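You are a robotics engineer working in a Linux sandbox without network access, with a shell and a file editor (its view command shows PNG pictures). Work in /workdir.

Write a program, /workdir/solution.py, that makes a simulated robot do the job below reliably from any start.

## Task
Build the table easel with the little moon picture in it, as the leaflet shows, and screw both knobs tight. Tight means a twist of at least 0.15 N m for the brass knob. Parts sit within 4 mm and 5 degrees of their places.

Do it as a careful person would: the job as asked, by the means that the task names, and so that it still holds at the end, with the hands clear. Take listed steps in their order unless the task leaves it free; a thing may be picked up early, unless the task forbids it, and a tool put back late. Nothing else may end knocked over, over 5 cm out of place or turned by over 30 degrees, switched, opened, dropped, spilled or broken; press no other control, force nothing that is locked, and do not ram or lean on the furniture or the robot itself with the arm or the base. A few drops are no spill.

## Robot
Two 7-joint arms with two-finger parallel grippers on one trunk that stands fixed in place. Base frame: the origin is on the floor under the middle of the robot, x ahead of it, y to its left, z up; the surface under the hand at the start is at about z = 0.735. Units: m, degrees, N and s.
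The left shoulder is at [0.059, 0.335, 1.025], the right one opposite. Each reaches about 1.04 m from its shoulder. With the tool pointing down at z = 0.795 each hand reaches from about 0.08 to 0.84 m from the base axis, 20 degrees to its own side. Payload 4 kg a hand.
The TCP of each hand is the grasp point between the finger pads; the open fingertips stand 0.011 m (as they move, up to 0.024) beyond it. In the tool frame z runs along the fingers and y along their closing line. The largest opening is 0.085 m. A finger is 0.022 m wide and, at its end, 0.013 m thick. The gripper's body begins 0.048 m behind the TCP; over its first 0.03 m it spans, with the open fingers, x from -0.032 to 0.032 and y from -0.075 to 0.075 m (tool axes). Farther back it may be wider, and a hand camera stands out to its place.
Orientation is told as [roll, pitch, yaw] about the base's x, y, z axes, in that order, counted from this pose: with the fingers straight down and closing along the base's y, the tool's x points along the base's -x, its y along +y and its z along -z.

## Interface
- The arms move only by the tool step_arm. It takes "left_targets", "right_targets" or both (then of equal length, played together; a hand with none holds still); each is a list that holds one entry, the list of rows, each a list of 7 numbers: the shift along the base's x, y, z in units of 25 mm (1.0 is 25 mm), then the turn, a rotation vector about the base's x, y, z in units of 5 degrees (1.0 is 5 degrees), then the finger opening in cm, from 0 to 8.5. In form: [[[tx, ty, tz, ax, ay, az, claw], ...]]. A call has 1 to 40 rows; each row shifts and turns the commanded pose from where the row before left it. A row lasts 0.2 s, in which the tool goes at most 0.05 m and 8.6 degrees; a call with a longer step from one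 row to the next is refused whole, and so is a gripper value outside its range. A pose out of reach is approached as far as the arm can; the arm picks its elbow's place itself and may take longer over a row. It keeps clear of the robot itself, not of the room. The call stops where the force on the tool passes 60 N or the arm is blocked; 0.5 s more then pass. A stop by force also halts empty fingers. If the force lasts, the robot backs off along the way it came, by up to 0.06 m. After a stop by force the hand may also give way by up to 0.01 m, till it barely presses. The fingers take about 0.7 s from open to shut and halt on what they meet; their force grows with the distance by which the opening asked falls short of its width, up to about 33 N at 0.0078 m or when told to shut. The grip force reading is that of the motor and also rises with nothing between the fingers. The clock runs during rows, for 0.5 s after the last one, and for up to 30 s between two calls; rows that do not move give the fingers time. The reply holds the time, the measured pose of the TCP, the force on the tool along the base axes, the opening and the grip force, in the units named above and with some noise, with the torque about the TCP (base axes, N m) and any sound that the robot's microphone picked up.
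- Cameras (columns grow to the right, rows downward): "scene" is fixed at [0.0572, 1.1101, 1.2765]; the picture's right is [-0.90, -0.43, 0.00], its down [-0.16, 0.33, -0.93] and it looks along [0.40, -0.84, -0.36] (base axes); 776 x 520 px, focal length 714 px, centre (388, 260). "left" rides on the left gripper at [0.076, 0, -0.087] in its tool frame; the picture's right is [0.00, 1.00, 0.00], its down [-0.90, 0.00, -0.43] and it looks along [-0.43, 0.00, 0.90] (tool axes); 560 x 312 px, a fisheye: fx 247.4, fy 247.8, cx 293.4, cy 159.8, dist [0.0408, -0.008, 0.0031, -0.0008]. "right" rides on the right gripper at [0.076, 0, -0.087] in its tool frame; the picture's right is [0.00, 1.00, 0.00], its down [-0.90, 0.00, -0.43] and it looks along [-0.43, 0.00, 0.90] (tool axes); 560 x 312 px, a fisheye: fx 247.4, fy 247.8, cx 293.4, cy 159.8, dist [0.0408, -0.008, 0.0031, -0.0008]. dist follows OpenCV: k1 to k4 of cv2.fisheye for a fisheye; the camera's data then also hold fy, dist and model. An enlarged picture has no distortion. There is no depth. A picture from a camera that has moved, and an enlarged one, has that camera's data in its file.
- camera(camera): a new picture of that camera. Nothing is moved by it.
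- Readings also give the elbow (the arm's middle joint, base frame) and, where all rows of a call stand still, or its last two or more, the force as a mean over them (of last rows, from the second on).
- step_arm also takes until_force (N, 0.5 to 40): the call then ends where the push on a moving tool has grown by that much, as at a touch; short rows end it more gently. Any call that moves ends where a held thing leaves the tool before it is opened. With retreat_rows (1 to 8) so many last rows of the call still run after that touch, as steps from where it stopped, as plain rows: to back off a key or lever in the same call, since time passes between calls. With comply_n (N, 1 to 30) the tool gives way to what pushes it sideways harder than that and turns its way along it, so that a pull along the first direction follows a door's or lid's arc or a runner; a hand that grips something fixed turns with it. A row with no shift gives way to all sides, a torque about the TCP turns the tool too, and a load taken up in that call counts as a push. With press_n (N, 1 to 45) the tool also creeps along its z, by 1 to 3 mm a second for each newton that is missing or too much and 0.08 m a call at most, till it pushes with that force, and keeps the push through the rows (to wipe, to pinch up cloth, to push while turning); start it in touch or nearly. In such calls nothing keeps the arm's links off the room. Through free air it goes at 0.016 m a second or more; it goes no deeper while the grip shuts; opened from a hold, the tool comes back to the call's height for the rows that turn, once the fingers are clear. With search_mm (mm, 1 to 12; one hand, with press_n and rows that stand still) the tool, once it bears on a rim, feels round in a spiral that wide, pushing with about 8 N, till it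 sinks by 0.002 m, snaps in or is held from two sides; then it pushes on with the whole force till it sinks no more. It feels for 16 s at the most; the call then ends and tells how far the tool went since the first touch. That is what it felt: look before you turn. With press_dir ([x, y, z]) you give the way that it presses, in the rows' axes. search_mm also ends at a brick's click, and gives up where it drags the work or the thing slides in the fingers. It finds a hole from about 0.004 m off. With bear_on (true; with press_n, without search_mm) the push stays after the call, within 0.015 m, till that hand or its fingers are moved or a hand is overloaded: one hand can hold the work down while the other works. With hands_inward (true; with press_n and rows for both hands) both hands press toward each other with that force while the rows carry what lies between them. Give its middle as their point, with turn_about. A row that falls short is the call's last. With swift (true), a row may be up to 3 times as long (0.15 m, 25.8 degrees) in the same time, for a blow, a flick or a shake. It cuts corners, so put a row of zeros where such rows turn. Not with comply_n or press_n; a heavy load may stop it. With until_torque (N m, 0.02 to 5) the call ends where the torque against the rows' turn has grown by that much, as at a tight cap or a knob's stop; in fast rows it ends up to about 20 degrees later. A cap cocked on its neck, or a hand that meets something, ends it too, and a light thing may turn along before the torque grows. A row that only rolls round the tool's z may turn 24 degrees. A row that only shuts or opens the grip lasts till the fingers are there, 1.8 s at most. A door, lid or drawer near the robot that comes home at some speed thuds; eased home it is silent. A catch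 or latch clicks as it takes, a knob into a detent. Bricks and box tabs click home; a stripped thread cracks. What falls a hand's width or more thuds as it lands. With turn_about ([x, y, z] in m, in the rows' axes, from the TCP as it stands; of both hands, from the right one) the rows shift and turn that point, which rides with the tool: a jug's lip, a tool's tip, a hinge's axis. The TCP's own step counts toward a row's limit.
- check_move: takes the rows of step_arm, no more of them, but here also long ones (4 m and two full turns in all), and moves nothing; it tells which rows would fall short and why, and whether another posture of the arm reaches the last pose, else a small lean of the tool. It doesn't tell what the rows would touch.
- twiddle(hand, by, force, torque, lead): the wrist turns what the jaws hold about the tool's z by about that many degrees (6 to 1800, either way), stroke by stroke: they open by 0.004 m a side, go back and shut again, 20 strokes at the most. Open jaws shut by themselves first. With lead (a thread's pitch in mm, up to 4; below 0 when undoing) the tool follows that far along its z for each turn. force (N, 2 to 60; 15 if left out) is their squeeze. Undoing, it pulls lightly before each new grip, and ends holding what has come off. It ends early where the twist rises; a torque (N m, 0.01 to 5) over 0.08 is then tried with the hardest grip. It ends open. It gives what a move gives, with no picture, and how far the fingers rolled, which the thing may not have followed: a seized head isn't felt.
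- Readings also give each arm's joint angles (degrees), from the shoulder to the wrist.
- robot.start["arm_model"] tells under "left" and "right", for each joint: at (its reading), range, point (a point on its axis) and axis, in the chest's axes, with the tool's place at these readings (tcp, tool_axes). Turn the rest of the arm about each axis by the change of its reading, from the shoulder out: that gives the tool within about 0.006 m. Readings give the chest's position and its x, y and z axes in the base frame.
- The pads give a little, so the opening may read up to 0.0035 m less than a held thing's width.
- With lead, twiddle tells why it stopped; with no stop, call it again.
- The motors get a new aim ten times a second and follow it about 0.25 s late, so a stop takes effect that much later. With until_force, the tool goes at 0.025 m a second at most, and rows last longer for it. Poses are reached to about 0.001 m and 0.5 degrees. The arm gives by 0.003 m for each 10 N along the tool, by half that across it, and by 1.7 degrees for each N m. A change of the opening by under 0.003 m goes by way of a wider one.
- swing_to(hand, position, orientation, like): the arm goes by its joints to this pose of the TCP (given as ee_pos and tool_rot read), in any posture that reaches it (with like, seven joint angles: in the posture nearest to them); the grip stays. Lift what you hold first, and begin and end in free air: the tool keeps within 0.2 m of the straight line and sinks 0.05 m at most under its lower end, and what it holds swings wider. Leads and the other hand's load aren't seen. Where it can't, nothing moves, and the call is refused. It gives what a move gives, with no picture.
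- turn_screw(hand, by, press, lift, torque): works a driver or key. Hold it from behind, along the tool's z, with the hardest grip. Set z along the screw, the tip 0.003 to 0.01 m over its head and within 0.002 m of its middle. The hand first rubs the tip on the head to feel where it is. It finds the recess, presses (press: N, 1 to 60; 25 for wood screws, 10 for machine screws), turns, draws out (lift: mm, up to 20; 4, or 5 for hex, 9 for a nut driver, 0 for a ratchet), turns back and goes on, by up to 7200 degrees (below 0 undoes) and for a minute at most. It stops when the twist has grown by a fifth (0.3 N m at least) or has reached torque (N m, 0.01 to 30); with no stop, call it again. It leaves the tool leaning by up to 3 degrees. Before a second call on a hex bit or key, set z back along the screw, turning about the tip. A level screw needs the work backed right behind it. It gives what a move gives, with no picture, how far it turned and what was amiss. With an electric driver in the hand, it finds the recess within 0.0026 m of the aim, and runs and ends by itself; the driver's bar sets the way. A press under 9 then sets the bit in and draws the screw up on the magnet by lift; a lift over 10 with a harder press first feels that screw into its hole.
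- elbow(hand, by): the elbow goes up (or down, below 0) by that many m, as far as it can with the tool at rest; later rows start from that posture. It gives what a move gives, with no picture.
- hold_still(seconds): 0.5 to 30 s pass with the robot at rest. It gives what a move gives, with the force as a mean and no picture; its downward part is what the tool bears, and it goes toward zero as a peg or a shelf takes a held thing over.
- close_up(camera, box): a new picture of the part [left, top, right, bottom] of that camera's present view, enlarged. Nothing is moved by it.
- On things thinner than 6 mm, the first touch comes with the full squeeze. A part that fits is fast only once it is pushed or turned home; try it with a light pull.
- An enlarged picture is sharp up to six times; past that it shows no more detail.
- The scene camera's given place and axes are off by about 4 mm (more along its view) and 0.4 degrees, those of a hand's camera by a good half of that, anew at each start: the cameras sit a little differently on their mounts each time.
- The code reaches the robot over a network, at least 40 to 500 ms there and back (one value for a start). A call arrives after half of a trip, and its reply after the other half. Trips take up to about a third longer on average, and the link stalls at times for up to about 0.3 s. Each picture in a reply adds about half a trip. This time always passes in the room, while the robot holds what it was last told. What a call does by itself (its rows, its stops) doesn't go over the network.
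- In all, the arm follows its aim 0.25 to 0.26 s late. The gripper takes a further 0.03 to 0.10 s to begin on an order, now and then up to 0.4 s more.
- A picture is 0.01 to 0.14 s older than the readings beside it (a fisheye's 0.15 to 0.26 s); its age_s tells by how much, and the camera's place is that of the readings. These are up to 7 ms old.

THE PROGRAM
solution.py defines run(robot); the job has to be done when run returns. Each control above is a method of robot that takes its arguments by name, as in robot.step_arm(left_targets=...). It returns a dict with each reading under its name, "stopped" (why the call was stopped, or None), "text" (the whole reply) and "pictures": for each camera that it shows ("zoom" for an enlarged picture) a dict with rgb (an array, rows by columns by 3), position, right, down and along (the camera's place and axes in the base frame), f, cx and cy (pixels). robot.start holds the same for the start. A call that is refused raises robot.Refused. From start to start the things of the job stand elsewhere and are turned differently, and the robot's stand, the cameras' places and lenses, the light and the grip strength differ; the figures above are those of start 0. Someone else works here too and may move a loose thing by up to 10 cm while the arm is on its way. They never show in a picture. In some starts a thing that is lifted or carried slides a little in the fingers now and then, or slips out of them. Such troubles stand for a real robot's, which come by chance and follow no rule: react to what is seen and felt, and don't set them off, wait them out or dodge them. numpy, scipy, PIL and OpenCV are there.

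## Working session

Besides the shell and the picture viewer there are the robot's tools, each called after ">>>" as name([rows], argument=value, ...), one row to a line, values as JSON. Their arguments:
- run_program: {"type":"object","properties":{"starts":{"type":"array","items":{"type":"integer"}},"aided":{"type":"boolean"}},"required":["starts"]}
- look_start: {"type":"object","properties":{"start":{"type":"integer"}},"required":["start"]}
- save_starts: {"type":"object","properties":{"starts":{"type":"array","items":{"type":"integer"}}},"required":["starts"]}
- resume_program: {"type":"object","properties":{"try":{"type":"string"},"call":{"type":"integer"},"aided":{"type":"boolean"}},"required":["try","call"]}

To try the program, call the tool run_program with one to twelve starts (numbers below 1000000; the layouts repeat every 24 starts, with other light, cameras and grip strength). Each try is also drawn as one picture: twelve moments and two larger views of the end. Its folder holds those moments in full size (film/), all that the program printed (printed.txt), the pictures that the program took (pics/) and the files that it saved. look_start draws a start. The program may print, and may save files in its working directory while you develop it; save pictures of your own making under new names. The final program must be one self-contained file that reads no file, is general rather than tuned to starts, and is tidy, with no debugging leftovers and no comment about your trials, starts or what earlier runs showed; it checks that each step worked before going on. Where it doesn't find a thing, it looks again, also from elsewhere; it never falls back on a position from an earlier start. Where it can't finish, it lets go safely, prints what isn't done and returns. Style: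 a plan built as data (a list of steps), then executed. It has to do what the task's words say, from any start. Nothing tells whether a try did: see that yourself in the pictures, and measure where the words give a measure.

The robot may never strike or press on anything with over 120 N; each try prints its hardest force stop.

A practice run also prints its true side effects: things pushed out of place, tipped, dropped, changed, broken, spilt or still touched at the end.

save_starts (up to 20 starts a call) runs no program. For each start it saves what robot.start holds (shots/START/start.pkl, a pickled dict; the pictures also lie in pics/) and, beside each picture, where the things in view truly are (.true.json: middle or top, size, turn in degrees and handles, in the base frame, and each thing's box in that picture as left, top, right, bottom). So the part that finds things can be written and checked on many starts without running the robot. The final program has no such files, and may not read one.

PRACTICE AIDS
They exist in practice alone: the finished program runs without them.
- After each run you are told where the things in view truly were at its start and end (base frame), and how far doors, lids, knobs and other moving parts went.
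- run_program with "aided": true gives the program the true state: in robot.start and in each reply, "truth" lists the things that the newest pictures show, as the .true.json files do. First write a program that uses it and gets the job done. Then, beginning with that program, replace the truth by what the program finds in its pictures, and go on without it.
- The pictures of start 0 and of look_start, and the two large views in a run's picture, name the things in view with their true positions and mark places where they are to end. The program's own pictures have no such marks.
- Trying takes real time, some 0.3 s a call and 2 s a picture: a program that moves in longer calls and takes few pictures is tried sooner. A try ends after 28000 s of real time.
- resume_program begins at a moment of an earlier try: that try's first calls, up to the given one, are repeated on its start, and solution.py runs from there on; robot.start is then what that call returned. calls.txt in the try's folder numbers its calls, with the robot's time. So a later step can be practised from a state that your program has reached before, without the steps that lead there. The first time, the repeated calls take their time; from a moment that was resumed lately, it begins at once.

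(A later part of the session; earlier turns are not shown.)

>>> run_program(starts=[120,121,122,123,124,125,126,127,128,131,132,133], aided=true)

```text
start 120: the program ran to its end; ended at 1243 s after 631 calls; force stops 0; side effects: none; picture: runs/042_start120/film.png
truly, at the start (base frame, m): easel base middle [0.554, 0.065, 0.761], turned -17.0 degrees; easel mast middle [0.609, 0.2, 0.742], turned -87.0 degrees; easel mast middle [0.676, 0.264, 0.742], turned -100.0 degrees; easel ledge middle [0.561, -0.076, 0.744], turned -7.0 degrees; easel top bar middle [0.532, -0.215, 0.744], turned -92.0 degrees; little moon picture middle [0.824, 0.212, 0.798], turned -93.0 degrees; brass knob middle [0.505, 0.297, 0.744], turned -135.0 degrees; brass knob middle [0.568, 0.418, 0.744], turned 105.0 degrees; sealed gold glitter bottle middle [0.53, 0.51, 0.793], turned -90.0 degrees; sealed silver metallic bottle middle [0.62, 0.52, 0.786], turned -90.0 degrees; caddy handle middle [0.62, 0.59, 0.791], turned 90.0 degrees; leaflet middle [0.777, -0.1, 0.868], turned -90.0 degrees; sealed base coat jar middle [0.54, 0.59, 0.772], turned -90.0 degrees; wide chip brush middle [0.697, 0.551, 0.751], turned 0.0 degrees; narrow chip brush middle [0.765, 0.551, 0.751], turned 0.0 degrees; brush rest middle [0.745, 0.562, 0.743], turned -90.0 degrees
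truly, at the end (base frame, m): easel base middle [0.56, 0.07, 0.761], turned -22.0 degrees; easel mast middle [0.604, 0.045, 0.839], turned 157.0 degrees; easel mast middle [0.512, 0.083, 0.839], turned 156.0 degrees; easel ledge middle [0.552, 0.05, 0.794], turned -22.0 degrees; easel top bar middle [0.56, 0.07, 0.909], turned -22.0 degrees; little moon picture middle [0.554, 0.052, 0.853], turned -22.0 degrees; brass knob middle [0.61, 0.06, 0.926], turned -31.0 degrees; brass knob middle [0.518, 0.098, 0.926], turned -155.0 degrees; sealed gold glitter bottle middle [0.53, 0.51, 0.793], turned -90.0 degrees; sealed silver metallic bottle middle [0.62, 0.52, 0.786], turned -90.0 degrees; caddy handle middle [0.62, 0.59, 0.791], turned 90.0 degrees; sealed base coat jar middle [0.54, 0.59, 0.772], turned -90.0 degrees; round mirror bezel middle [0.37, -0.535, 0.742], turned 90.0 degrees; wide chip brush middle [0.697, 0.551, 0.751], turned 0.0 degrees; leaflet middle [0.777, -0.1, 0.868], turned -90.0 degrees; long gold ray middle [0.455, -0.629, 0.742], turned 3.0 degrees
find the table
find the parts
put in the first mast
put in the second mast
put in the second mast
slide the ledge down the masts
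  the ledge is no longer where it was
slide the ledge down the masts
stand the picture on the ledge
stand the picture on the ledge
put the top bar on the studs
put the first knob on its stud
screw the first knob tight
put the second knob on its stud
  the knob has slid in the fingers
put the second knob on its stud
  the knob slipped out of the fingers
put the second knob on its stud
screw the second knob tight
put the picture holder back
see that the picture stands in the middle

start 121: the program ran to its end; ended at 1233 s after 593 calls; force stops 0; side effects: none; picture: runs/042_start121/film.png
truly, at the start (base frame, m): easel base middle [0.403, -0.025, 0.761], turned 71.0 degrees; easel mast middle [0.443, 0.101, 0.742], turned -92.0 degrees; easel mast middle [0.471, 0.151, 0.742], turned -92.0 degrees; easel ledge middle [0.424, -0.192, 0.744], turned -19.0 degrees; easel top bar middle [0.409, -0.34, 0.744], turned -32.0 degrees; little moon picture middle [0.657, 0.184, 0.798], turned -102.0 degrees; brass knob middle [0.511, 0.314, 0.744], turned 115.0 degrees; brass knob middle [0.37, 0.206, 0.744], turned 175.0 degrees; picture holder middle [0.657, 0.184, 0.75], turned -102.0 degrees; sealed silver metallic bottle middle [0.47, 0.42, 0.786], turned -90.0 degrees; leaflet middle [0.627, -0.2, 0.868], turned -90.0 degrees; sealed gold glitter bottle middle [0.38, 0.41, 0.793], turned -90.0 degrees; wide chip brush middle [0.547, 0.451, 0.751], turned 0.0 degrees; caddy handle middle [0.47, 0.49, 0.791], turned 90.0 degrees; narrow chip brush middle [0.615, 0.451, 0.751], turned 0.0 degrees; brush rest middle [0.595, 0.461, 0.743], turned -90.0 degrees
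truly, at the end (base frame, m): easel base middle [0.401, -0.02, 0.761], turned 66.0 degrees; easel mast middle [0.386, -0.068, 0.839], turned 154.0 degrees; easel mast middle [0.426, 0.023, 0.839], turned 154.0 degrees; easel ledge middle [0.42, -0.028, 0.795], turned 66.0 degrees; easel top bar middle [0.401, -0.02, 0.909], turned 66.0 degrees; little moon picture middle [0.418, -0.028, 0.853], turned 66.0 degrees; brass knob middle [0.372, -0.061, 0.926], turned 165.0 degrees; brass knob middle [0.412, 0.03, 0.926], turned -107.0 degrees; sealed gold glitter bottle middle [0.38, 0.41, 0.793], turned -90.0 degrees; sealed silver metallic bottle middle [0.47, 0.42, 0.786], turned -90.0 degrees; caddy handle middle [0.47, 0.49, 0.791], turned 90.0 degrees; sealed base coat jar middle [0.39, 0.49, 0.772], turned -90.0 degrees; wide chip brush middle [0.547, 0.451, 0.751], turned 0.0 degrees; leaflet middle [0.627, -0.2, 0.868], turned -90.0 degrees; narrow chip brush middle [0.615, 0.451, 0.751], turned 0.0 degrees; brush rest middle [0.595, 0.461, 0.743], turned -90.0 degrees
find the table
find the parts
put in the first mast
put in the second mast
slide the ledge down the masts
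stand the picture on the ledge
stand the picture on the ledge
put the top bar on the studs
put the first knob on its stud
  the fingers did not close on the knob as they should
put the first knob on its stud
screw the first knob tight
put the second knob on its stud
put the second knob on its stud
screw the second knob tight
put the picture holder back
see that the picture stands in the middle

start 122: the program ran to its end; ended at 1426 s after 704 calls; force stops 0; side effects: none; picture: runs/042_start122/film.png
truly, at the start (base frame, m): easel base middle [0.658, 0.024, 0.761], turned 150.0 degrees; easel mast middle [0.756, 0.15, 0.742], turned -87.0 degrees; easel mast middle [0.746, 0.195, 0.742], turned -84.0 degrees; easel ledge middle [0.661, -0.121, 0.744], turned -3.0 degrees; easel top bar middle [0.68, -0.27, 0.744], turned 157.0 degrees; little moon picture middle [0.913, 0.173, 0.798], turned -96.0 degrees; brass knob middle [0.645, 0.351, 0.744], turned -135.0 degrees; brass knob middle [0.616, 0.277, 0.744], turned -123.0 degrees; sealed gold glitter bottle middle [0.63, 0.46, 0.793], turned -90.0 degrees; sealed silver metallic bottle middle [0.72, 0.47, 0.786], turned -90.0 degrees; sealed base coat jar middle [0.64, 0.54, 0.772], turned -90.0 degrees; caddy handle middle [0.72, 0.54, 0.791], turned 90.0 degrees; leaflet middle [0.877, -0.15, 0.868], turned -90.0 degrees; wide chip brush middle [0.797, 0.501, 0.751], turned 0.0 degrees
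truly, at the end (base frame, m): easel base middle [0.651, 0.042, 0.761], turned 85.0 degrees; easel mast middle [0.661, 0.091, 0.839], turned -96.0 degrees; easel mast middle [0.652, -0.008, 0.839], turned 174.0 degrees; easel ledge middle [0.672, 0.04, 0.795], turned 85.0 degrees; easel top bar middle [0.651, 0.042, 0.909], turned 85.0 degrees; little moon picture middle [0.669, 0.041, 0.853], turned 85.0 degrees; brass knob middle [0.645, 0.092, 0.926], turned -3.0 degrees; brass knob middle [0.637, -0.006, 0.926], turned -31.0 degrees; sealed gold glitter bottle middle [0.63, 0.46, 0.793], turned -90.0 degrees; sealed silver metallic bottle middle [0.72, 0.47, 0.786], turned -90.0 degrees; caddy handle middle [0.72, 0.54, 0.791], turned 90.0 degrees; sealed base coat jar middle [0.64, 0.54, 0.772], turned -90.0 degrees; wide chip brush middle [0.797, 0.501, 0.751], turned 0.0 degrees; leaflet middle [0.877, -0.15, 0.868], turned -90.0 degrees; round mirror bezel middle [0.47, -0.585, 0.742], turned 90.0 degrees; narrow chip brush middle [0.865, 0.501, 0.751], turned 0.0 degrees
find the table
find the parts
set the base within reach
  the base slipped out of the fingers
set the base within reach
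put in the first mast
put in the second mast
put in the second mast
  the mast slipped out of the fingers
put in the second mast
slide the ledge down the masts
stand the picture on the ledge
stand the picture on the ledge
put the top bar on the studs
  the fingers did not close on the top bar as they should
put the top bar on the studs
  the top bar slipped out of the fingers
put the top bar on the studs
put the first knob on its stud
screw the first knob tight
put the second knob on its stud
  the knob slipped out of the fingers
put the second knob on its stud
screw the second knob tight
put the picture holder back
see that the picture stands in the middle

start 123: the program ran to its end; ended at 898 s after 469 calls; force stops 0; side effects: none; picture: runs/042_start123/film.png
truly, at the start (base frame, m): easel base middle [0.518, -0.025, 0.761], turned 90.0 degrees; easel mast middle [0.516, 0.101, 0.742], turned -96.0 degrees; easel mast middle [0.556, 0.149, 0.742], turned -85.0 degrees; easel ledge middle [0.518, -0.234, 0.744], turned -9.0 degrees; easel top bar middle [0.505, -0.319, 0.744], turned 170.0 degrees; little moon picture middle [0.733, 0.178, 0.798], turned -84.0 degrees; brass knob middle [0.487, 0.28, 0.744], turned 75.0 degrees; brass knob middle [0.577, 0.207, 0.744], turned -175.0 degrees; sealed gold glitter bottle middle [0.48, 0.41, 0.793], turned -90.0 degrees; sealed silver metallic bottle middle [0.57, 0.42, 0.786], turned -90.0 degrees; leaflet middle [0.727, -0.2, 0.868], turned -90.0 degrees; caddy handle middle [0.57, 0.49, 0.791], turned 90.0 degrees; sealed base coat jar middle [0.49, 0.49, 0.772], turned -90.0 degrees; picture holder middle [0.733, 0.178, 0.75], turned -84.0 degrees; wide chip brush middle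 [0.647, 0.451, 0.751], turned 0.0 degrees; narrow chip brush middle [0.715, 0.451, 0.751], turned 0.0 degrees
truly, at the end (base frame, m): easel base middle [0.521, -0.031, 0.761], turned 88.0 degrees; easel mast middle [0.525, -0.081, 0.839], turned 175.0 degrees; easel mast middle [0.529, 0.018, 0.839], turned -94.0 degrees; easel ledge middle [0.543, -0.032, 0.795], turned 88.0 degrees; easel top bar middle [0.521, -0.031, 0.909], turned 88.0 degrees; little moon picture middle [0.54, -0.032, 0.853], turned 88.0 degrees; brass knob middle [0.51, -0.081, 0.926], turned 138.0 degrees; brass knob middle [0.513, 0.019, 0.926], turned -81.0 degrees; sealed gold glitter bottle middle [0.48, 0.41, 0.793], turned -90.0 degrees; sealed silver metallic bottle middle [0.57, 0.42, 0.786], turned -90.0 degrees; caddy handle middle [0.57, 0.49, 0.791], turned 90.0 degrees; sealed base coat jar middle [0.49, 0.49, 0.772], turned -90.0 degrees; wide chip brush middle [0.647, 0.451, 0.751], turned 0.0 degrees; leaflet middle [0.727, -0.2, 0.868], turned -90.0 degrees; narrow chip brush middle [0.715, 0.451, 0.751], turned 0.0 degrees; brush rest middle [0.695, 0.462, 0.743], turned -90.0 degrees
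truly, parts that move: left window handle turns from 0 (shut) to 90 (open) degrees: 0 at the start, 0 to 0 on the way, 0 at the end
find the table
find the parts
put in the first mast
put in the second mast
slide the ledge down the masts
stand the picture on the ledge
put the top bar on the studs
put the first knob on its stud
screw the first knob tight
put the second knob on its stud
screw the second knob tight
see that the picture stands in the middle

start 124: the program ran to its end; ended at 978 s after 530 calls; force stops 0; side effects: none; picture: runs/042_start124/film.png
truly, at the start (base frame, m): easel base middle [0.582, -0.068, 0.761], turned -1.0 degrees; easel mast middle [0.591, 0.037, 0.742], turned -82.0 degrees; easel mast middle [0.58, 0.089, 0.742], turned -93.0 degrees; easel ledge middle [0.559, -0.188, 0.744], turned -6.0 degrees; easel top bar middle [0.573, -0.423, 0.744], turned 37.0 degrees; little moon picture middle [0.758, 0.088, 0.798], turned -103.0 degrees; brass knob middle [0.643, 0.191, 0.744], turned -143.0 degrees; brass knob middle [0.744, 0.228, 0.744], turned -174.0 degrees; sealed gold glitter bottle middle [0.53, 0.36, 0.793], turned -90.0 degrees; sealed silver metallic bottle middle [0.62, 0.37, 0.786], turned -90.0 degrees; picture holder middle [0.758, 0.088, 0.75], turned -103.0 degrees; caddy handle middle [0.62, 0.44, 0.791], turned 90.0 degrees; sealed base coat jar middle [0.54, 0.44, 0.772], turned -90.0 degrees; wide chip brush middle [0.697, 0.401, 0.751], turned 0.0 degrees; narrow chip brush middle [0.765, 0.401, 0.751], turned 0.0 degrees; leaflet middle [0.777, -0.25, 0.868], turned -90.0 degrees
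truly, at the end (base frame, m): easel base middle [0.582, -0.065, 0.761], turned -3.0 degrees; easel mast middle [0.532, -0.068, 0.839], turned -95.0 degrees; easel mast middle [0.631, -0.073, 0.839], turned -4.0 degrees; easel ledge middle [0.581, -0.086, 0.795], turned -3.0 degrees; easel top bar middle [0.582, -0.065, 0.909], turned -3.0 degrees; little moon picture middle [0.582, -0.084, 0.853], turned -3.0 degrees; brass knob middle [0.632, -0.057, 0.926], turned -43.0 degrees; brass knob middle [0.533, -0.052, 0.926], turned -17.0 degrees; sealed gold glitter bottle middle [0.53, 0.36, 0.793], turned -90.0 degrees; caddy handle middle [0.62, 0.44, 0.791], turned 90.0 degrees; sealed silver metallic bottle middle [0.62, 0.37, 0.786], turned -90.0 degrees; sealed base coat jar middle [0.54, 0.44, 0.772], turned -90.0 degrees; wide chip brush middle [0.697, 0.401, 0.751], turned 0.0 degrees; leaflet middle [0.777, -0.25, 0.868], turned -90.0 degrees; brush rest middle [0.745, 0.411, 0.743], turned -90.0 degrees; narrow chip brush middle [0.765, 0.401, 0.751], turned 0.0 degrees
find the table
find the parts
put in the first mast
put in the second mast
slide the ledge down the masts
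stand the picture on the ledge
stand the picture on the ledge
put the top bar on the studs
put the first knob on its stud
screw the first knob tight
put the second knob on its stud
screw the second knob tight
put the picture holder back
see that the picture stands in the middle

start 125: the program ran to its end; ended at 1325 s after 583 calls; force stops 0; side effects: none; picture: runs/042_start125/film.png
truly, at the start (base frame, m): easel base middle [0.625, 0.119, 0.761], turned -94.0 degrees; easel mast middle [0.662, 0.245, 0.742], turned -85.0 degrees; easel mast middle [0.641, 0.301, 0.742], turned -96.0 degrees; easel ledge middle [0.582, -0.067, 0.744], turned -90.0 degrees; easel top bar middle [0.654, -0.141, 0.744], turned -99.0 degrees; little moon picture middle [0.828, 0.333, 0.798], turned -65.0 degrees; brass knob middle [0.514, 0.167, 0.744], turned 64.0 degrees; brass knob middle [0.568, 0.358, 0.744], turned 80.0 degrees; leaflet middle [0.812, -0.007, 0.868], turned -91.0 degrees; sealed gold glitter bottle middle [0.58, 0.56, 0.793], turned -90.0 degrees; sealed silver metallic bottle middle [0.67, 0.57, 0.786], turned -90.0 degrees
truly, at the end (base frame, m): easel base middle [0.613, 0.124, 0.761], turned 85.0 degrees; easel mast middle [0.624, 0.173, 0.839], turned 173.0 degrees; easel mast middle [0.614, 0.074, 0.839], turned 172.0 degrees; easel ledge middle [0.635, 0.122, 0.795], turned 85.0 degrees; easel top bar middle [0.613, 0.124, 0.909], turned 85.0 degrees; little moon picture middle [0.632, 0.124, 0.853], turned 85.0 degrees; brass knob middle [0.599, 0.075, 0.926], turned -59.0 degrees; brass knob middle [0.608, 0.175, 0.926], turned -132.0 degrees; sealed gold glitter bottle middle [0.58, 0.56, 0.793], turned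 -90.0 degrees; round mirror bezel middle [0.42, -0.485, 0.742], turned 90.0 degrees; sealed silver metallic bottle middle [0.67, 0.57, 0.786], turned -90.0 degrees; long gold ray middle [0.505, -0.579, 0.742], turned 3.0 degrees; caddy handle middle [0.67, 0.64, 0.791], turned 90.0 degrees; picture holder middle [0.828, 0.333, 0.75], turned -64.0 degrees; sealed base coat jar middle [0.59, 0.64, 0.772], turned -90.0 degrees; long gold ray middle [0.505, -0.632, 0.742], turned -2.0 degrees
find the table
find the parts
set the base within reach
put in the first mast
put in the second mast
put in the second mast
slide the ledge down the masts
stand the picture on the ledge
stand the picture on the ledge
put the top bar on the studs
put the first knob on its stud
screw the first knob tight
put the second knob on its stud
  the knob is no longer where it was
put the second knob on its stud
screw the second knob tight
put the picture holder back
see that the picture stands in the middle

start 126: the program ran to its end; ended at 1042 s after 580 calls; force stops 0; side effects: none; picture: runs/042_start126/film.png
truly, at the start (base frame, m): easel base middle [0.667, 0.03, 0.761], turned -91.0 degrees; easel mast middle [0.666, 0.168, 0.742], turned -78.0 degrees; easel mast middle [0.694, 0.252, 0.742], turned -72.0 degrees; easel ledge middle [0.668, -0.107, 0.744], turned -179.0 degrees; easel top bar middle [0.648, -0.215, 0.744], turned 131.0 degrees; little moon picture middle [0.869, 0.269, 0.798], turned -64.0 degrees; brass knob middle [0.727, 0.384, 0.744], turned -94.0 degrees; brass knob middle [0.815, 0.157, 0.744], turned 129.0 degrees; sealed gold glitter bottle middle [0.63, 0.51, 0.793], turned -90.0 degrees; sealed silver metallic bottle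 middle [0.72, 0.52, 0.786], turned -90.0 degrees; sealed base coat jar middle [0.64, 0.59, 0.772], turned -90.0 degrees; caddy handle middle [0.72, 0.59, 0.791], turned 90.0 degrees; leaflet middle [0.877, -0.1, 0.868], turned -90.0 degrees; wide chip brush middle [0.797, 0.551, 0.751], turned 0.0 degrees
truly, at the end (base frame, m): easel base middle [0.652, 0.05, 0.761], turned 82.0 degrees; easel mast middle [0.651, 0.0, 0.839], turned 170.0 degrees; easel mast middle [0.665, 0.098, 0.839], turned -100.0 degrees; easel ledge middle [0.674, 0.047, 0.795], turned 82.0 degrees; easel top bar middle [0.653, 0.05, 0.909], turned 82.0 degrees; little moon picture middle [0.67, 0.045, 0.853], turned 82.0 degrees; brass knob middle [0.636, 0.002, 0.926], turned -6.0 degrees; brass knob middle [0.65, 0.1, 0.926], turned -147.0 degrees; sealed gold glitter bottle middle [0.63, 0.51, 0.793], turned -90.0 degrees; sealed silver metallic bottle middle [0.72, 0.52, 0.786], turned -90.0 degrees; caddy handle middle [0.72, 0.59, 0.791], turned 90.0 degrees; sealed base coat jar middle [0.64, 0.59, 0.772], turned -90.0 degrees; round mirror bezel middle [0.47, -0.535, 0.742], turned 90.0 degrees; wide chip brush middle [0.797, 0.551, 0.751], turned 0.0 degrees; picture holder middle [0.868, 0.27, 0.75], turned -64.0 degrees; leaflet middle [0.877, -0.1, 0.868], turned -90.0 degrees
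find the table
find the parts
set the base within reach
put in the first mast
put in the second mast
slide the ledge down the masts
slide the ledge down the masts
stand the picture on the ledge
stand the picture on the ledge
put the top bar on the studs
put the first knob on its stud
screw the first knob tight
put the second knob on its stud
put the second knob on its stud
screw the second knob tight
put the picture holder back
see that the picture stands in the middle

start 127: the program ran to its end; ended at 1071 s after 571 calls; force stops 0; side effects: none; picture: runs/042_start127/film.png
truly, at the start (base frame, m): easel base middle [0.548, 0.005, 0.761], turned -92.0 degrees; easel mast middle [0.592, 0.149, 0.742], turned -86.0 degrees; easel mast middle [0.563, 0.186, 0.742], turned -91.0 degrees; easel ledge middle [0.566, -0.14, 0.744], turned 8.0 degrees; easel top bar middle [0.587, -0.325, 0.744], turned 135.0 degrees; little moon picture middle [0.745, 0.211, 0.798], turned -92.0 degrees; brass knob middle [0.502, 0.321, 0.744], turned -169.0 degrees; brass knob middle [0.757, 0.36, 0.744], turned 17.0 degrees; sealed gold glitter bottle middle [0.53, 0.46, 0.793], turned -90.0 degrees; sealed silver metallic bottle middle [0.62, 0.47, 0.786], turned -90.0 degrees; sealed base coat jar middle [0.54, 0.54, 0.772], turned -90.0 degrees; caddy handle middle [0.62, 0.54, 0.791], turned 90.0 degrees; picture holder middle [0.745, 0.211, 0.75], turned -92.0 degrees; wide chip brush middle [0.697, 0.501, 0.751], turned 0.0 degrees; leaflet middle [0.777, -0.15, 0.868], turned -90.0 degrees
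truly, at the end (base frame, m): easel base middle [0.546, 0.003, 0.761], turned 84.0 degrees; easel mast middle [0.557, 0.052, 0.839], turned 173.0 degrees; easel mast middle [0.547, -0.047, 0.839], turned 172.0 degrees; easel ledge middle [0.568, 0.001, 0.795], turned 84.0 degrees; easel top bar middle [0.547, 0.003, 0.909], turned 84.0 degrees; little moon picture middle [0.565, 0.0, 0.853], turned 84.0 degrees; brass knob middle [0.532, -0.045, 0.926], turned -102.0 degrees; brass knob middle [0.542, 0.053, 0.926], turned 168.0 degrees; sealed gold glitter bottle middle [0.53, 0.46, 0.793], turned -90.0 degrees; sealed silver metallic bottle middle [0.62, 0.47, 0.786], turned -90.0 degrees; caddy handle middle [0.62, 0.54, 0.791], turned 90.0 degrees; sealed base coat jar middle [0.54, 0.54, 0.772], turned -90.0 degrees; wide chip brush middle [0.697, 0.501, 0.751], turned 0.0 degrees; leaflet middle [0.777, -0.15, 0.868], turned -90.0 degrees; picture holder middle [0.745, 0.211, 0.75], turned -92.0 degrees; round mirror bezel middle [0.37, -0.585, 0.742], turned 90.0 degrees
find the table
find the parts
set the base within reach
put in the first mast
put in the second mast
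slide the ledge down the masts
slide the ledge down the masts
stand the picture on the ledge
put the top bar on the studs
put the first knob on its stud
screw the first knob tight
put the second knob on its stud
put the second knob on its stud
screw the second knob tight
see that the picture stands in the middle
see that the picture stands in the middle

start 128: the program ran to its end; ended at 969 s after 523 calls; force stops 0; side effects: none; picture: runs/042_start128/film.png
truly, at the start (base frame, m): easel base middle [0.513, -0.047, 0.761], turned -108.0 degrees; easel mast middle [0.544, 0.106, 0.742], turned -91.0 degrees; easel mast middle [0.565, 0.184, 0.742], turned -103.0 degrees; easel ledge middle [0.499, -0.354, 0.744], turned -14.0 degrees; easel top bar middle [0.516, -0.249, 0.744], turned -171.0 degrees; little moon picture middle [0.727, 0.222, 0.798], turned -118.0 degrees; brass knob middle [0.463, 0.31, 0.744], turned 77.0 degrees; brass knob middle [0.672, 0.106, 0.744], turned -19.0 degrees; leaflet middle [0.729, -0.179, 0.868], turned -89.0 degrees; sealed gold glitter bottle middle [0.48, 0.41, 0.793], turned -90.0 degrees; sealed silver metallic bottle middle [0.57, 0.42, 0.786], turned -90.0 degrees; caddy handle middle [0.57, 0.49, 0.791], turned 90.0 degrees; sealed base coat jar middle [0.49, 0.49, 0.772], turned -90.0 degrees; wide chip brush middle [0.647, 0.451, 0.751], turned 0.0 degrees; picture holder middle [0.727, 0.222, 0.75], turned -118.0 degrees; narrow chip brush middle [0.715, 0.451, 0.751], turned 0.0 degrees
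truly, at the end (base frame, m): easel base middle [0.506, -0.042, 0.761], turned 78.0 degrees; easel mast middle [0.502, -0.092, 0.839], turned -103.0 degrees; easel mast middle [0.522, 0.006, 0.839], turned -104.0 degrees; easel ledge middle [0.527, -0.046, 0.794], turned 78.0 degrees; easel top bar middle [0.506, -0.042, 0.909], turned 78.0 degrees; little moon picture middle [0.524, -0.047, 0.853], turned 78.0 degrees; brass knob middle [0.486, -0.088, 0.926], turned 113.0 degrees; brass knob middle [0.507, 0.009, 0.926], turned 22.0 degrees; sealed gold glitter bottle middle [0.48, 0.41, 0.793], turned -90.0 degrees; sealed silver metallic bottle middle [0.57, 0.42, 0.786], turned -90.0 degrees; caddy handle middle [0.57, 0.49, 0.791], turned 90.0 degrees; sealed base coat jar middle [0.49, 0.49, 0.772], turned -90.0 degrees; wide chip brush middle [0.647, 0.451, 0.751], turned 0.0 degrees; leaflet middle [0.729, -0.179, 0.868], turned -89.0 degrees; narrow chip brush middle [0.715, 0.451, 0.751], turned 0.0 degrees; brush rest middle [0.695, 0.461, 0.743], turned -90.0 degrees
find the table
find the parts
set the base within reach
put in the first mast
put in the second mast
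put in the second mast
slide the ledge down the masts
stand the picture on the ledge
put the top bar on the studs
put the first knob on its stud
screw the first knob tight
put the second knob on its stud
screw the second knob tight
see that the picture stands in the middle

start 131: the program ran to its end; ended at 1008 s after 510 calls; force stops 0; side effects: none; picture: runs/042_start131/film.png
truly, at the start (base frame, m): easel base middle [0.549, -0.004, 0.761], turned 88.0 degrees; easel mast middle [0.573, 0.15, 0.742], turned -87.0 degrees; easel mast middle [0.603, 0.188, 0.742], turned -92.0 degrees; easel ledge middle [0.578, -0.129, 0.744], turned -4.0 degrees; easel top bar middle [0.517, -0.276, 0.744], turned -86.0 degrees; little moon picture middle [0.748, 0.28, 0.798], turned -69.0 degrees; brass knob middle [0.647, 0.236, 0.744], turned 35.0 degrees; brass knob middle [0.668, 0.096, 0.744], turned -11.0 degrees; leaflet middle [0.777, -0.15, 0.868], turned -90.0 degrees; sealed gold glitter bottle middle [0.53, 0.46, 0.793], turned -90.0 degrees
truly, at the end (base frame, m): easel base middle [0.555, 0.001, 0.761], turned 84.0 degrees; easel mast middle [0.555, -0.049, 0.839], turned 172.0 degrees; easel mast middle [0.565, 0.05, 0.839], turned 173.0 degrees; easel ledge middle [0.576, -0.001, 0.795], turned 84.0 degrees; easel top bar middle [0.555, 0.001, 0.909], turned 84.0 degrees; little moon picture middle [0.573, -0.001, 0.853], turned 84.0 degrees; brass knob middle [0.54, -0.047, 0.926], turned 111.0 degrees; brass knob middle [0.55, 0.052, 0.926], turned 89.0 degrees; sealed gold glitter bottle middle [0.53, 0.46, 0.793], turned -90.0 degrees; sealed silver metallic bottle middle [0.62, 0.47, 0.786], turned -90.0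 degrees; caddy handle middle [0.62, 0.54, 0.791], turned 90.0 degrees; sealed base coat jar middle [0.54, 0.54, 0.772], turned -90.0 degrees; wide chip brush middle [0.697, 0.501, 0.751], turned 0.0 degrees; picture holder middle [0.748, 0.28, 0.75], turned -69.0 degrees; leaflet middle [0.777, -0.15, 0.868], turned -90.0 degrees; round mirror bezel middle [0.37, -0.585, 0.742], turned 90.0 degrees
find the table
find the parts
put in the first mast
put in the second mast
slide the ledge down the masts
slide the ledge down the masts
  the ledge is no longer where it was
slide the ledge down the masts
stand the picture on the ledge
put the top bar on the studs
put the first knob on its stud
screw the first knob tight
put the second knob on its stud
screw the second knob tight
see that the picture stands in the middle

start 132: the program ran to its end; ended at 1169 s after 606 calls; force stops 0; side effects: none; picture: runs/042_start132/film.png
truly, at the start (base frame, m): easel base middle [0.582, 0.013, 0.761], turned -87.0 degrees; easel mast middle [0.567, 0.131, 0.742], turned -83.0 degrees; easel mast middle [0.624, 0.177, 0.742], turned -91.0 degrees; easel ledge middle [0.569, -0.151, 0.744], turned 0.0 degrees; easel top bar middle [0.576, -0.263, 0.744], turned -172.0 degrees; little moon picture middle [0.726, 0.301, 0.798], turned -72.0 degrees; brass knob middle [0.474, -0.009, 0.744], turned -117.0 degrees; brass knob middle [0.736, 0.101, 0.744], turned -21.0 degrees; sealed gold glitter bottle middle [0.53, 0.46, 0.793], turned -90.0 degrees; picture holder middle [0.726, 0.301, 0.75], turned -72.0 degrees; sealed silver metallic bottle middle [0.62, 0.47, 0.786], turned -90.0 degrees; caddy handle middle [0.62, 0.54, 0.791], turned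 90.0 degrees; sealed base coat jar middle [0.54, 0.54, 0.772], turned -90.0 degrees; wide chip brush middle [0.697, 0.501, 0.751], turned 0.0 degrees; leaflet middle [0.777, -0.15, 0.868], turned -90.0 degrees
truly, at the end (base frame, m): easel base middle [0.543, -0.003, 0.761], turned 88.0 degrees; easel mast middle [0.546, -0.053, 0.839], turned 176.0 degrees; easel mast middle [0.551, 0.046, 0.839], turned -93.0 degrees; easel ledge middle [0.564, -0.004, 0.795], turned 88.0 degrees; easel top bar middle [0.543, -0.003, 0.909], turned 88.0 degrees; little moon picture middle [0.561, -0.006, 0.853], turned 88.0 degrees; brass knob middle [0.535, 0.046, 0.926], turned 138.0 degrees; brass knob middle [0.531, -0.052, 0.926], turned 149.0 degrees; sealed gold glitter bottle middle [0.53, 0.46, 0.793], turned -90.0 degrees; sealed silver metallic bottle middle [0.62, 0.47, 0.786], turned -90.0 degrees; caddy handle middle [0.62, 0.54, 0.791], turned 90.0 degrees; sealed base coat jar middle [0.54, 0.54, 0.772], turned -90.0 degrees; picture holder middle [0.725, 0.3, 0.75], turned -72.0 degrees; wide chip brush middle [0.697, 0.501, 0.751], turned 0.0 degrees; leaflet middle [0.777, -0.15, 0.868], turned -90.0 degrees; round mirror bezel middle [0.37, -0.585, 0.742], turned 90.0 degrees
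find the table
find the parts
set the base within reach
put in the first mast
put in the second mast
put in the second mast
slide the ledge down the masts
slide the ledge down the masts
  the ledge slipped out of the fingers
slide the ledge down the masts
stand the picture on the ledge
put the top bar on the studs
put the first knob on its stud
put the first knob on its stud
screw the first knob tight
put the second knob on its stud
put the second knob on its stud
screw the second knob tight
see that the picture stands in the middle

start 133: the program ran to its end; ended at 1071 s after 564 calls; force stops 0; side effects: none; picture: runs/042_start133/film.png
truly, at the start (base frame, m): easel base middle [0.565, -0.099, 0.761], turned -93.0 degrees; easel mast middle [0.58, 0.056, 0.742], turned -91.0 degrees; easel mast middle [0.59, 0.095, 0.742], turned -90.0 degrees; easel ledge middle [0.508, -0.295, 0.744], turned -98.0 degrees; easel top bar middle [0.609, -0.374, 0.744], turned -79.0 degrees; little moon picture middle [0.758, 0.172, 0.798], turned -101.0 degrees; brass knob middle [0.611, 0.134, 0.744], turned -8.0 degrees; brass knob middle [0.642, 0.188, 0.744], turned 150.0 degrees; leaflet middle [0.769, -0.193, 0.868], turned -90.0 degrees; sealed gold glitter bottle middle [0.53, 0.36, 0.793], turned -90.0 degrees; sealed silver metallic bottle middle [0.62, 0.37, 0.786], turned -90.0 degrees
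truly, at the end (base frame, m): easel base middle [0.56, -0.093, 0.761], turned 78.0 degrees; easel mast middle [0.554, -0.142, 0.839], turned -103.0 degrees; easel mast middle [0.576, -0.046, 0.839], turned -103.0 degrees; easel ledge middle [0.581, -0.098, 0.794], turned 77.0 degrees; easel top bar middle [0.559, -0.093, 0.909], turned 78.0 degrees; little moon picture middle [0.577, -0.099, 0.853], turned 77.0 degrees; brass knob middle [0.539, -0.139, 0.926], turned 60.0 degrees; brass knob middle [0.56, -0.042, 0.926], turned -118.0 degrees; sealed gold glitter bottle middle [0.53, 0.36, 0.793], turned -90.0 degrees; caddy handle middle [0.62, 0.44, 0.791], turned 90.0 degrees; sealed silver metallic bottle middle [0.62, 0.37, 0.786], turned -90.0 degrees; sealed base coat jar middle [0.54, 0.44, 0.772], turned -90.0 degrees; wide chip brush middle [0.697, 0.401, 0.751], turned 0.0 degrees; leaflet middle [0.769, -0.193, 0.868], turned -90.0 degrees; brush rest middle [0.745, 0.412, 0.743], turned -90.0 degrees; narrow chip brush middle [0.765, 0.401, 0.751], turned 0.0 degrees
find the table
find the parts
set the base within reach
put in the first mast
put in the second mast
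slide the ledge down the masts
stand the picture on the ledge
stand the picture on the ledge
put the top bar on the studs
put the first knob on its stud
screw the first knob tight
put the second knob on its stud
screw the second knob tight
put the picture holder back
see that the picture stands in the middle
```

```bash
cd /workdir; R=$(ls runs | grep ^042); python3 dev/fin.py $R; for r in $R; do python3 dev/tw.py $r; done 2>&1 | cut -c1-200; cat dev/fin.py; cat dev/tw.py
```

```text
042_start120 630 yaw-22 led(0 -0 -1|0 t10) bar(0 0 0|0 t10) pic(1 -0 -0|0 t11)
042_start121 592 yaw66 led(0 1 0|0 t10) bar(0 0 0|0 t10) pic(-0 -0 -0|0 t10)
042_start122 703 yaw85 led(-0 0 0|0 t10) bar(0 0 0|0 t10) pic(1 1 -0|0 t11)
042_start123 467 yaw88 led(-0 -1 0|0 t10) bar(0 0 0|0 t10) pic(-0 -0 -0|0 t10)
042_start124 529 yaw-3 led(0 0 0|0 t10) bar(0 0 0|0 t10) pic(1 -0 -0|0 t11)
042_start125 582 yaw85 led(-0 -1 0|0 t10) bar(0 0 0|0 t10) pic(2 -0 -0|0 t10)
042_start126 579 yaw82 led(0 -1 0|0 t10) bar(0 -1 0|0 t10) pic(-2 0 -0|0 t10)
042_start127 569 yaw84 led(0 -1 0|0 t10) bar(0 -1 0|0 t10) pic(-1 -1 -0|0 t11)
042_start128 521 yaw78 led(0 -0 -1|0 t10) bar(0 0 0|0 t10) pic(-1 -0 -0|0 t10)
042_start131 509 yaw84 led(0 0 0|0 t10) bar(0 0 0|0 t10) pic(-0 0 -0|0 t10)
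042_start132 604 yaw88 led(-0 0 0|0 t10) bar(0 0 0|0 t10) pic(-2 1 -0|0 t11)
042_start133 563 yaw78 led(-1 -0 -1|-1 t10) bar(-0 1 0|0 t11) pic(-2 1 -0|-1 t11)
042_start120

== 9 screw the first knob tight call 357 cpu75 [277] [268] [269] [268] [268] [269] [199] [69] [5S-0.03]
   425 press z44.7: 0.16/25.4/45 0.23/25.4/45 0.22/25.4/45 0.27/25.4/45
== 11 screw the second knob tight call 509 cpu85 [273] [260] [262] [260] [261] [261] [197] [64] [50S-0.06]
   577 press z44.8: 0.19/25.7/45 0.19/25.7/45 0.26/25.7/45 0.21/25.7/45 0.16/25.5/44 0.11/25.5/44 0.18/25.1/44 0.23/25.1/44 0.23/25.1/44 0.27/25.1/44
042_start121

== 9 screw the first knob tight call 350 cpu56 [265] [260] [260] [260] [260] [260] [199] [59] [65S-0.00]
   417 press z45.9: 0.10/25.0/46 0.23/25.0/46 0.22/25.0/46 0.29/25.5/46
== 11 screw the second knob tight call 484 cpu65 [280] [258] [260] [260] [260] [260] [196] [64] [44S-0.09]
   552 press z45.5: 0.15/25.2/45 0.28/25.2/45 0.31/25.2/45
042_start122

== 9 screw the first knob tight call 436 cpu92 [274] [266] [264] [265] [265] [266] [197] [69] [19S0.02]
   501 press z46.8: 0.19/25.5/47 0.14/25.5/47 0.24/25.5/46 0.18/25.5/46 0.20/26.0/46 0.16/26.0/45 0.15/26.0/45 0.13/26.0/45 0.09/25.6/44 0.03/25.5/44 0.20/25.5/43 0.23/25.5/43 0.26/25.5/43
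== 11 screw the second knob tight call 587 cpu99 [275] [260] [260] [261] [260] [260] [199] [59] [42S-0.05]
   652 press z46.4: 0.13/25.7/46 0.16/25.7/46 0.18/25.7/46 0.18/25.7/46 0.11/25.7/45 0.09/25.7/45 0.04/25.7/44 0.10/25.4/44 0.24/25.4/43 0.28/25.4/43 0.18/25.7/43
042_start123

== 9 screw the first knob tight call 267 cpu42 [268] [256] [256] [256] [256] [255] [197] [59] [86S-0.05]
   334 press z46.3: 0.13/26.1/46 0.20/26.1/46 0.17/26.1/46 0.18/26.1/46 0.07/25.6/45 0.02/25.1/45 0.26/25.1/45 0.26/25.1/45 0.29/25.1/44
== 11 screw the second knob tight call 383 cpu45 [276] [258] [257] [257] [257] [257] [197] [59] [61S-0.08]
   448 press z45.3: 0.07/25.4/45 0.17/25.4/45 0.12/25.4/45 0.20/25.4/45 0.24/25.4/45 0.27/25.4/45
042_start124

== 9 screw the first knob tight call 296 cpu42 [284] [274] [275] [276] [275] [277] [196] [45S0.02]
   358 press z46.1: -0.04/25.1/45 0.11/25.1/45 0.20/25.1/44 0.22/25.8/44 0.18/25.8/44 0.07/26.1/43 0.12/26.1/43 0.10/26.1/42
   375 press z45.3: 0.11/26.1/44 0.08/25.4/43 0.03/25.4/43 0.15/25.1/42 0.20/25.1/42
== 11 screw the second knob tight call 421 cpu46 [272] [261] [262] [262] [261] [262] [198] [64] [60S-0.06]
   486 press z46.1: 0.16/25.2/46 0.23/25.2/45 0.23/25.7/45 0.21/25.7/45 0.17/25.7/44 0.11/25.9/44 0.14/25.9/44 0.10/25.9/43 0.05/25.8/42 0.07/25.2/42
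042_start125

== 9 screw the first knob tight call 348 cpu47 [274] [258] [257] [257] [258] [258] [199] [59] [97S-0.05]
   413 press z45.9: 0.20/25.0/46 0.15/25.0/46 0.22/25.0/46 0.28/25.0/46 0.32/25.0/46
== 11 screw the second knob tight call 476 cpu55 [272] [256] [255] [255] [255] [256] [197] [58] [85S-0.05]
   544 press z45.9: 0.12/25.0/46 0.24/25.0/46 0.26/25.0/46 0.33/25.0/46
042_start126

== 9 screw the first knob tight call 339 cpu45 [273] [265] [266] [265] [265] [264] [197] [68] [21S-0.01]
   407 press z46.4: 0.14/25.3/46 0.16/25.3/46 0.26/25.3/46 0.26/25.3/46 0.33/25.3/46
== 11 screw the second knob tight call 475 cpu50 [275] [260] [260] [261] [260] [260] [196] [63] [40S-0.01]
   540 press z45.4: 0.09/25.7/45 0.21/25.7/45 0.25/25.7/45 0.29/25.7/46
042_start127

== 9 screw the first knob tight call 314 cpu43 [267] [256] [256] [256] [256] [255] [196] [59] [91S0.01]
   382 press z45.7: 0.20/25.8/46 0.20/25.8/46 0.15/25.8/45 0.14/25.8/45 0.11/25.6/45 -0.05/25.6/44 0.20/25.2/44 0.24/25.2/44 0.28/25.2/44
== 11 screw the second knob tight call 457 cpu48 [274] [257] [251] [254] [253] [255] [199] [54] [91S-0.10]
   527 press z46.7: 0.11/25.7/47 0.22/25.7/47 0.24/25.7/47 0.24/25.7/46
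042_start128

== 9 screw the first knob tight call 316 cpu45 [267] [259] [258] [258] [259] [258] [198] [60] [76S0.00]
   385 press z45.7: 0.13/25.0/45 0.17/25.0/45 0.16/25.0/45 0.21/25.0/45 0.19/25.0/45 0.29/25.0/45 0.25/25.6/44
== 11 screw the second knob tight call 435 cpu49 [275] [257] [257] [257] [257] [256] [197] [59] [69S-0.07]
   500 press z44.7: 0.15/26.0/45 0.12/26.0/44 0.12/25.8/44 0.04/25.8/43 0.08/25.1/43 0.18/25.1/43 0.26/25.1/43 0.30/25.1/43
042_start131

== 9 screw the first knob tight call 302 cpu67 [267] [257] [257] [257] [257] [256] [197] [59] [79S0.01]
   369 press z45.8: 0.14/25.3/46 0.19/25.3/46 0.25/25.3/46 0.24/25.3/45 0.26/25.3/45
== 11 screw the second knob tight call 414 cpu71 [274] [256] [257] [256] [256] [256] [197] [59] [53S-0.07]
   479 press z46.5: 0.07/25.9/46 0.14/25.9/46 0.13/25.9/46 0.14/25.9/46 0.19/25.9/46 0.19/25.9/46 0.15/25.9/46 0.08/25.9/46 0.08/25.6/45 0.03/25.6/45 0.24/25.3/45 0.24/25.3/45 0.28/25.3/44
042_start132

== 9 screw the first knob tight call 382 cpu70 [275] [257] [257] [257] [257] [257] [197] [59] [90S0.01]
   448 press z45.7: 0.11/25.3/46 0.24/25.3/46 0.25/25.3/46 0.33/25.3/46
== 11 screw the second knob tight call 515 cpu75 [267] [256] [257] [255] [257] [257] [197] [59] [80S-0.03]
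   580 press z45.3: 0.07/25.9/45 0.17/25.9/45 0.15/25.9/45 0.14/25.9/45 0.19/25.9/45 0.17/25.9/45 0.14/25.8/45 0.03/25.8/44 0.17/25.1/44 0.28/25.1/44 0.25/25.1/44
042_start133

== 9 screw the first knob tight call 315 cpu67 [269] [255] [256] [255] [256] [256] [196] [59] [84S-0.05]
   381 press z46.9: 0.13/25.3/47 0.17/25.3/46 0.21/25.3/46 0.26/25.4/46 0.18/25.4/45 0.15/26.3/45 0.07/26.3/44 0.06/26.3/44 0.02/25.9/43 0.19/25.0/42
== 11 screw the second knob tight call 433 cpu71 [267] [258] [261] [260] [261] [261] [196] [64] [57S0.00]
   504 press z45.5: 0.08/25.0/45 0.23/25.7/45 0.19/25.7/44 0.13/25.8/44 0.11/25.8/44 0.11/25.8/43 0.03/25.8/42 -0.01/25.2/42 [1S-0.04]
   523 press z45.2: 0.09/26.0/44 -0.02/26.0/43 0.23/25.1/42 0.24/25.5/42
# fin.py RUN... : parts relative to the base over time, from the aided truth (or last only)
import pickle,sys,numpy as np
def recs(r):
    out=[]
    with open(f'/workdir/runs/{r}/truth.pkl','rb') as f:
        try:
            while 1: out.append(pickle.load(f))
        except EOFError: return out
NOM={'easel ledge':(0,-21.3,34),'little moon picture':(0,-18.6,92),'easel top bar':(0,0,148)}
def rel(T):
    b=[t for t in T if t['name']=='easel base']
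    if not b: return None
    b=b[0]; a=np.radians(b['yaw']); R=np.array([[np.cos(a),-np.sin(a),0],[np.sin(a),np.cos(a),0],[0,0,1]]); o=[]
    for t in T:
        if t['name'] in NOM:
            d=(np.subtract(t['centre'],b['centre'])*1e3)@R-NOM[t['name']]
            if np.linalg.norm(d)<25: o.append('%s(%.0f %.0f %.0f|%.0f t%d)'%(t['name'].split()[-1][:3],*d,(t['yaw']-b['yaw']+180)%360-180,t['tilt']))
    return 'yaw%.0f '%b['yaw']+' '.join(o)
if __name__=='__main__':
  for r in sys.argv[1:]:
    if r.startswith('-'): continue
    L=[(n,rel(T)) for n,T in recs(r)]; L=[l for l in L if l[1] and 'pic' in l[1]]
    if '-a' in sys.argv:
        p=None
        for n,s in L:
            if s!=p: print(n,s)
            p=s
    elif L: print(r,*L[-1])
import re,sys,numpy as np
from scipy.spatial.transform import Rotation as R
for r in sys.argv[1:]:
    print(r); prev=None; out=''
    for l in open(f'/workdir/runs/{r}/trace.txt'):
        if l.startswith('!!') and 'screw' in l: out+='\n'+l.strip()[:80]
        if l.startswith('== ') and 'screw' in l: out+='\n'+l.strip()
        m=re.search(r'^(\d+) .* ([LR]) n\d+ p(\[.*?\]) r(\[.*?\]) F(\[.*?\]) T(\[.*?\]) w([\d.]+)',l)
        if not m: continue
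        p,rot,F,T=(np.array(eval(m[k])) for k in (3,4,5,6)); M=R.from_euler('xyz',rot,degrees=True); z=M.apply([0,0,-1])
        d=0 if prev is None else (M*prev.inv()).as_rotvec(degrees=True)@z; prev=M
        if 'tighten/roll' in l: out+=' %.2f/%.1f/%.0f'%(-T@z,float(m[7]),p[2]%100)
        elif 'run_down/tighten/drive' in l: out+='\n   %s press z%.1f:'%(m[1],p[2]%100)
        elif 'run_down/roll' in l: out+=' [%d%s]'%(d%360 if d<-20 else d,'S%.2f'%(-T@z) if 'STOP' in l else '')
    print(out)
```

View /workdir/runs/042_start122/film.png

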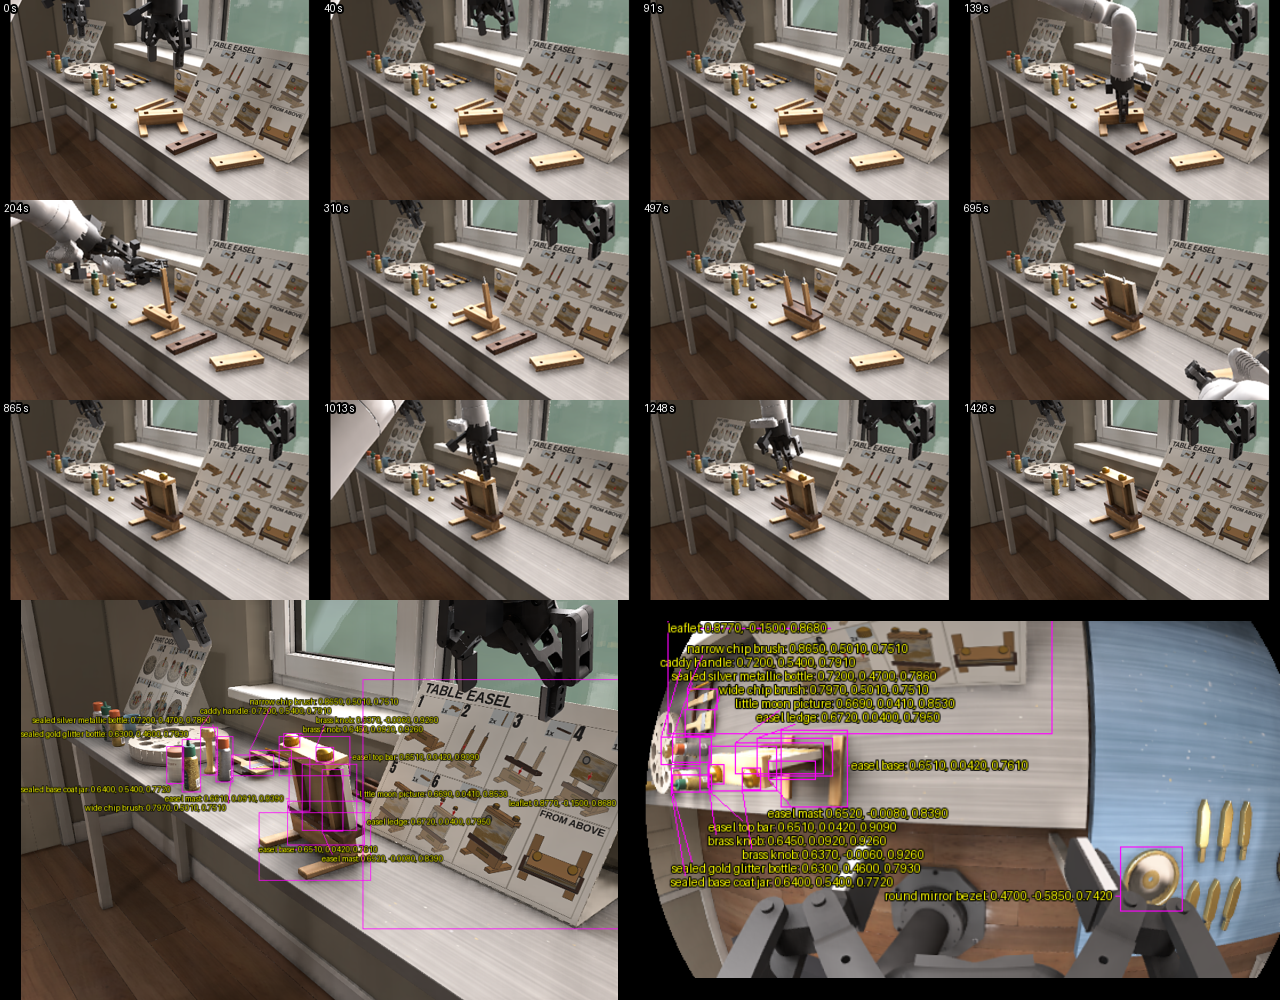

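```bash
cd /workdir; sed -n '330,338p' runs/042_start123/calls.txt | cut -c1-600; ls runs/042_start123/pics | head -5; ls runs/042_start123/pics | wc -l; df -h . | tail -1; for r in 120 121 122; do echo == $r; dev/top.sh 042_start$r | grep -B2 -A1 "did not close\|slid in" | cut -c1-200; done
```

```text
330 622.0 s step_arm
331 623.1 s step_arm
332 624.2 s step_arm
333 625.3 s step_arm
334 627.2 s step_arm
335 628.1 s step_arm
336 629.0 s step_arm
337 629.9 s step_arm
338 630.7 s step_arm
000_left.json
000_left.png
000_right.json
000_right.png
000_scene.json
236
/dev/vda        252G   12G   70G  14% /
== 120
434: == 10 put the second knob on its stud call 434
438: MOVE knob left grip (0 0 25 | 180 0 90) from (568 418 735 | -0 0 -121) to (516 92 917 | -0 -10 -108) mount
455: !! TROUBLE the knob has slid in the fingers <measure_grip>
455: == 10 put the second knob on its stud call 455
== 121
279: == 8 put the first knob on its stud call 279
285: MOVE knob left grip (0 0 25 | 180 0 30) from (510 313 735 | 0 0 1) to (378 -67 917 | -5 -9 11) mount
296: !! TROUBLE the fingers did not close on the knob as they should <pick_up>
296: == 8 put the first knob on its stud call 296
== 122
305: == 7 put the top bar on the studs call 305
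310: MOVE top bar right grip (0 -7 23 | 180 0 180) from (676 -276 735 | 0 -0 156) to (639 35 899 | -10 0 90) mount
321: !! TROUBLE the fingers did not close on the top bar as they should <pick_up>
321: == 7 put the top bar on the studs call 321
```

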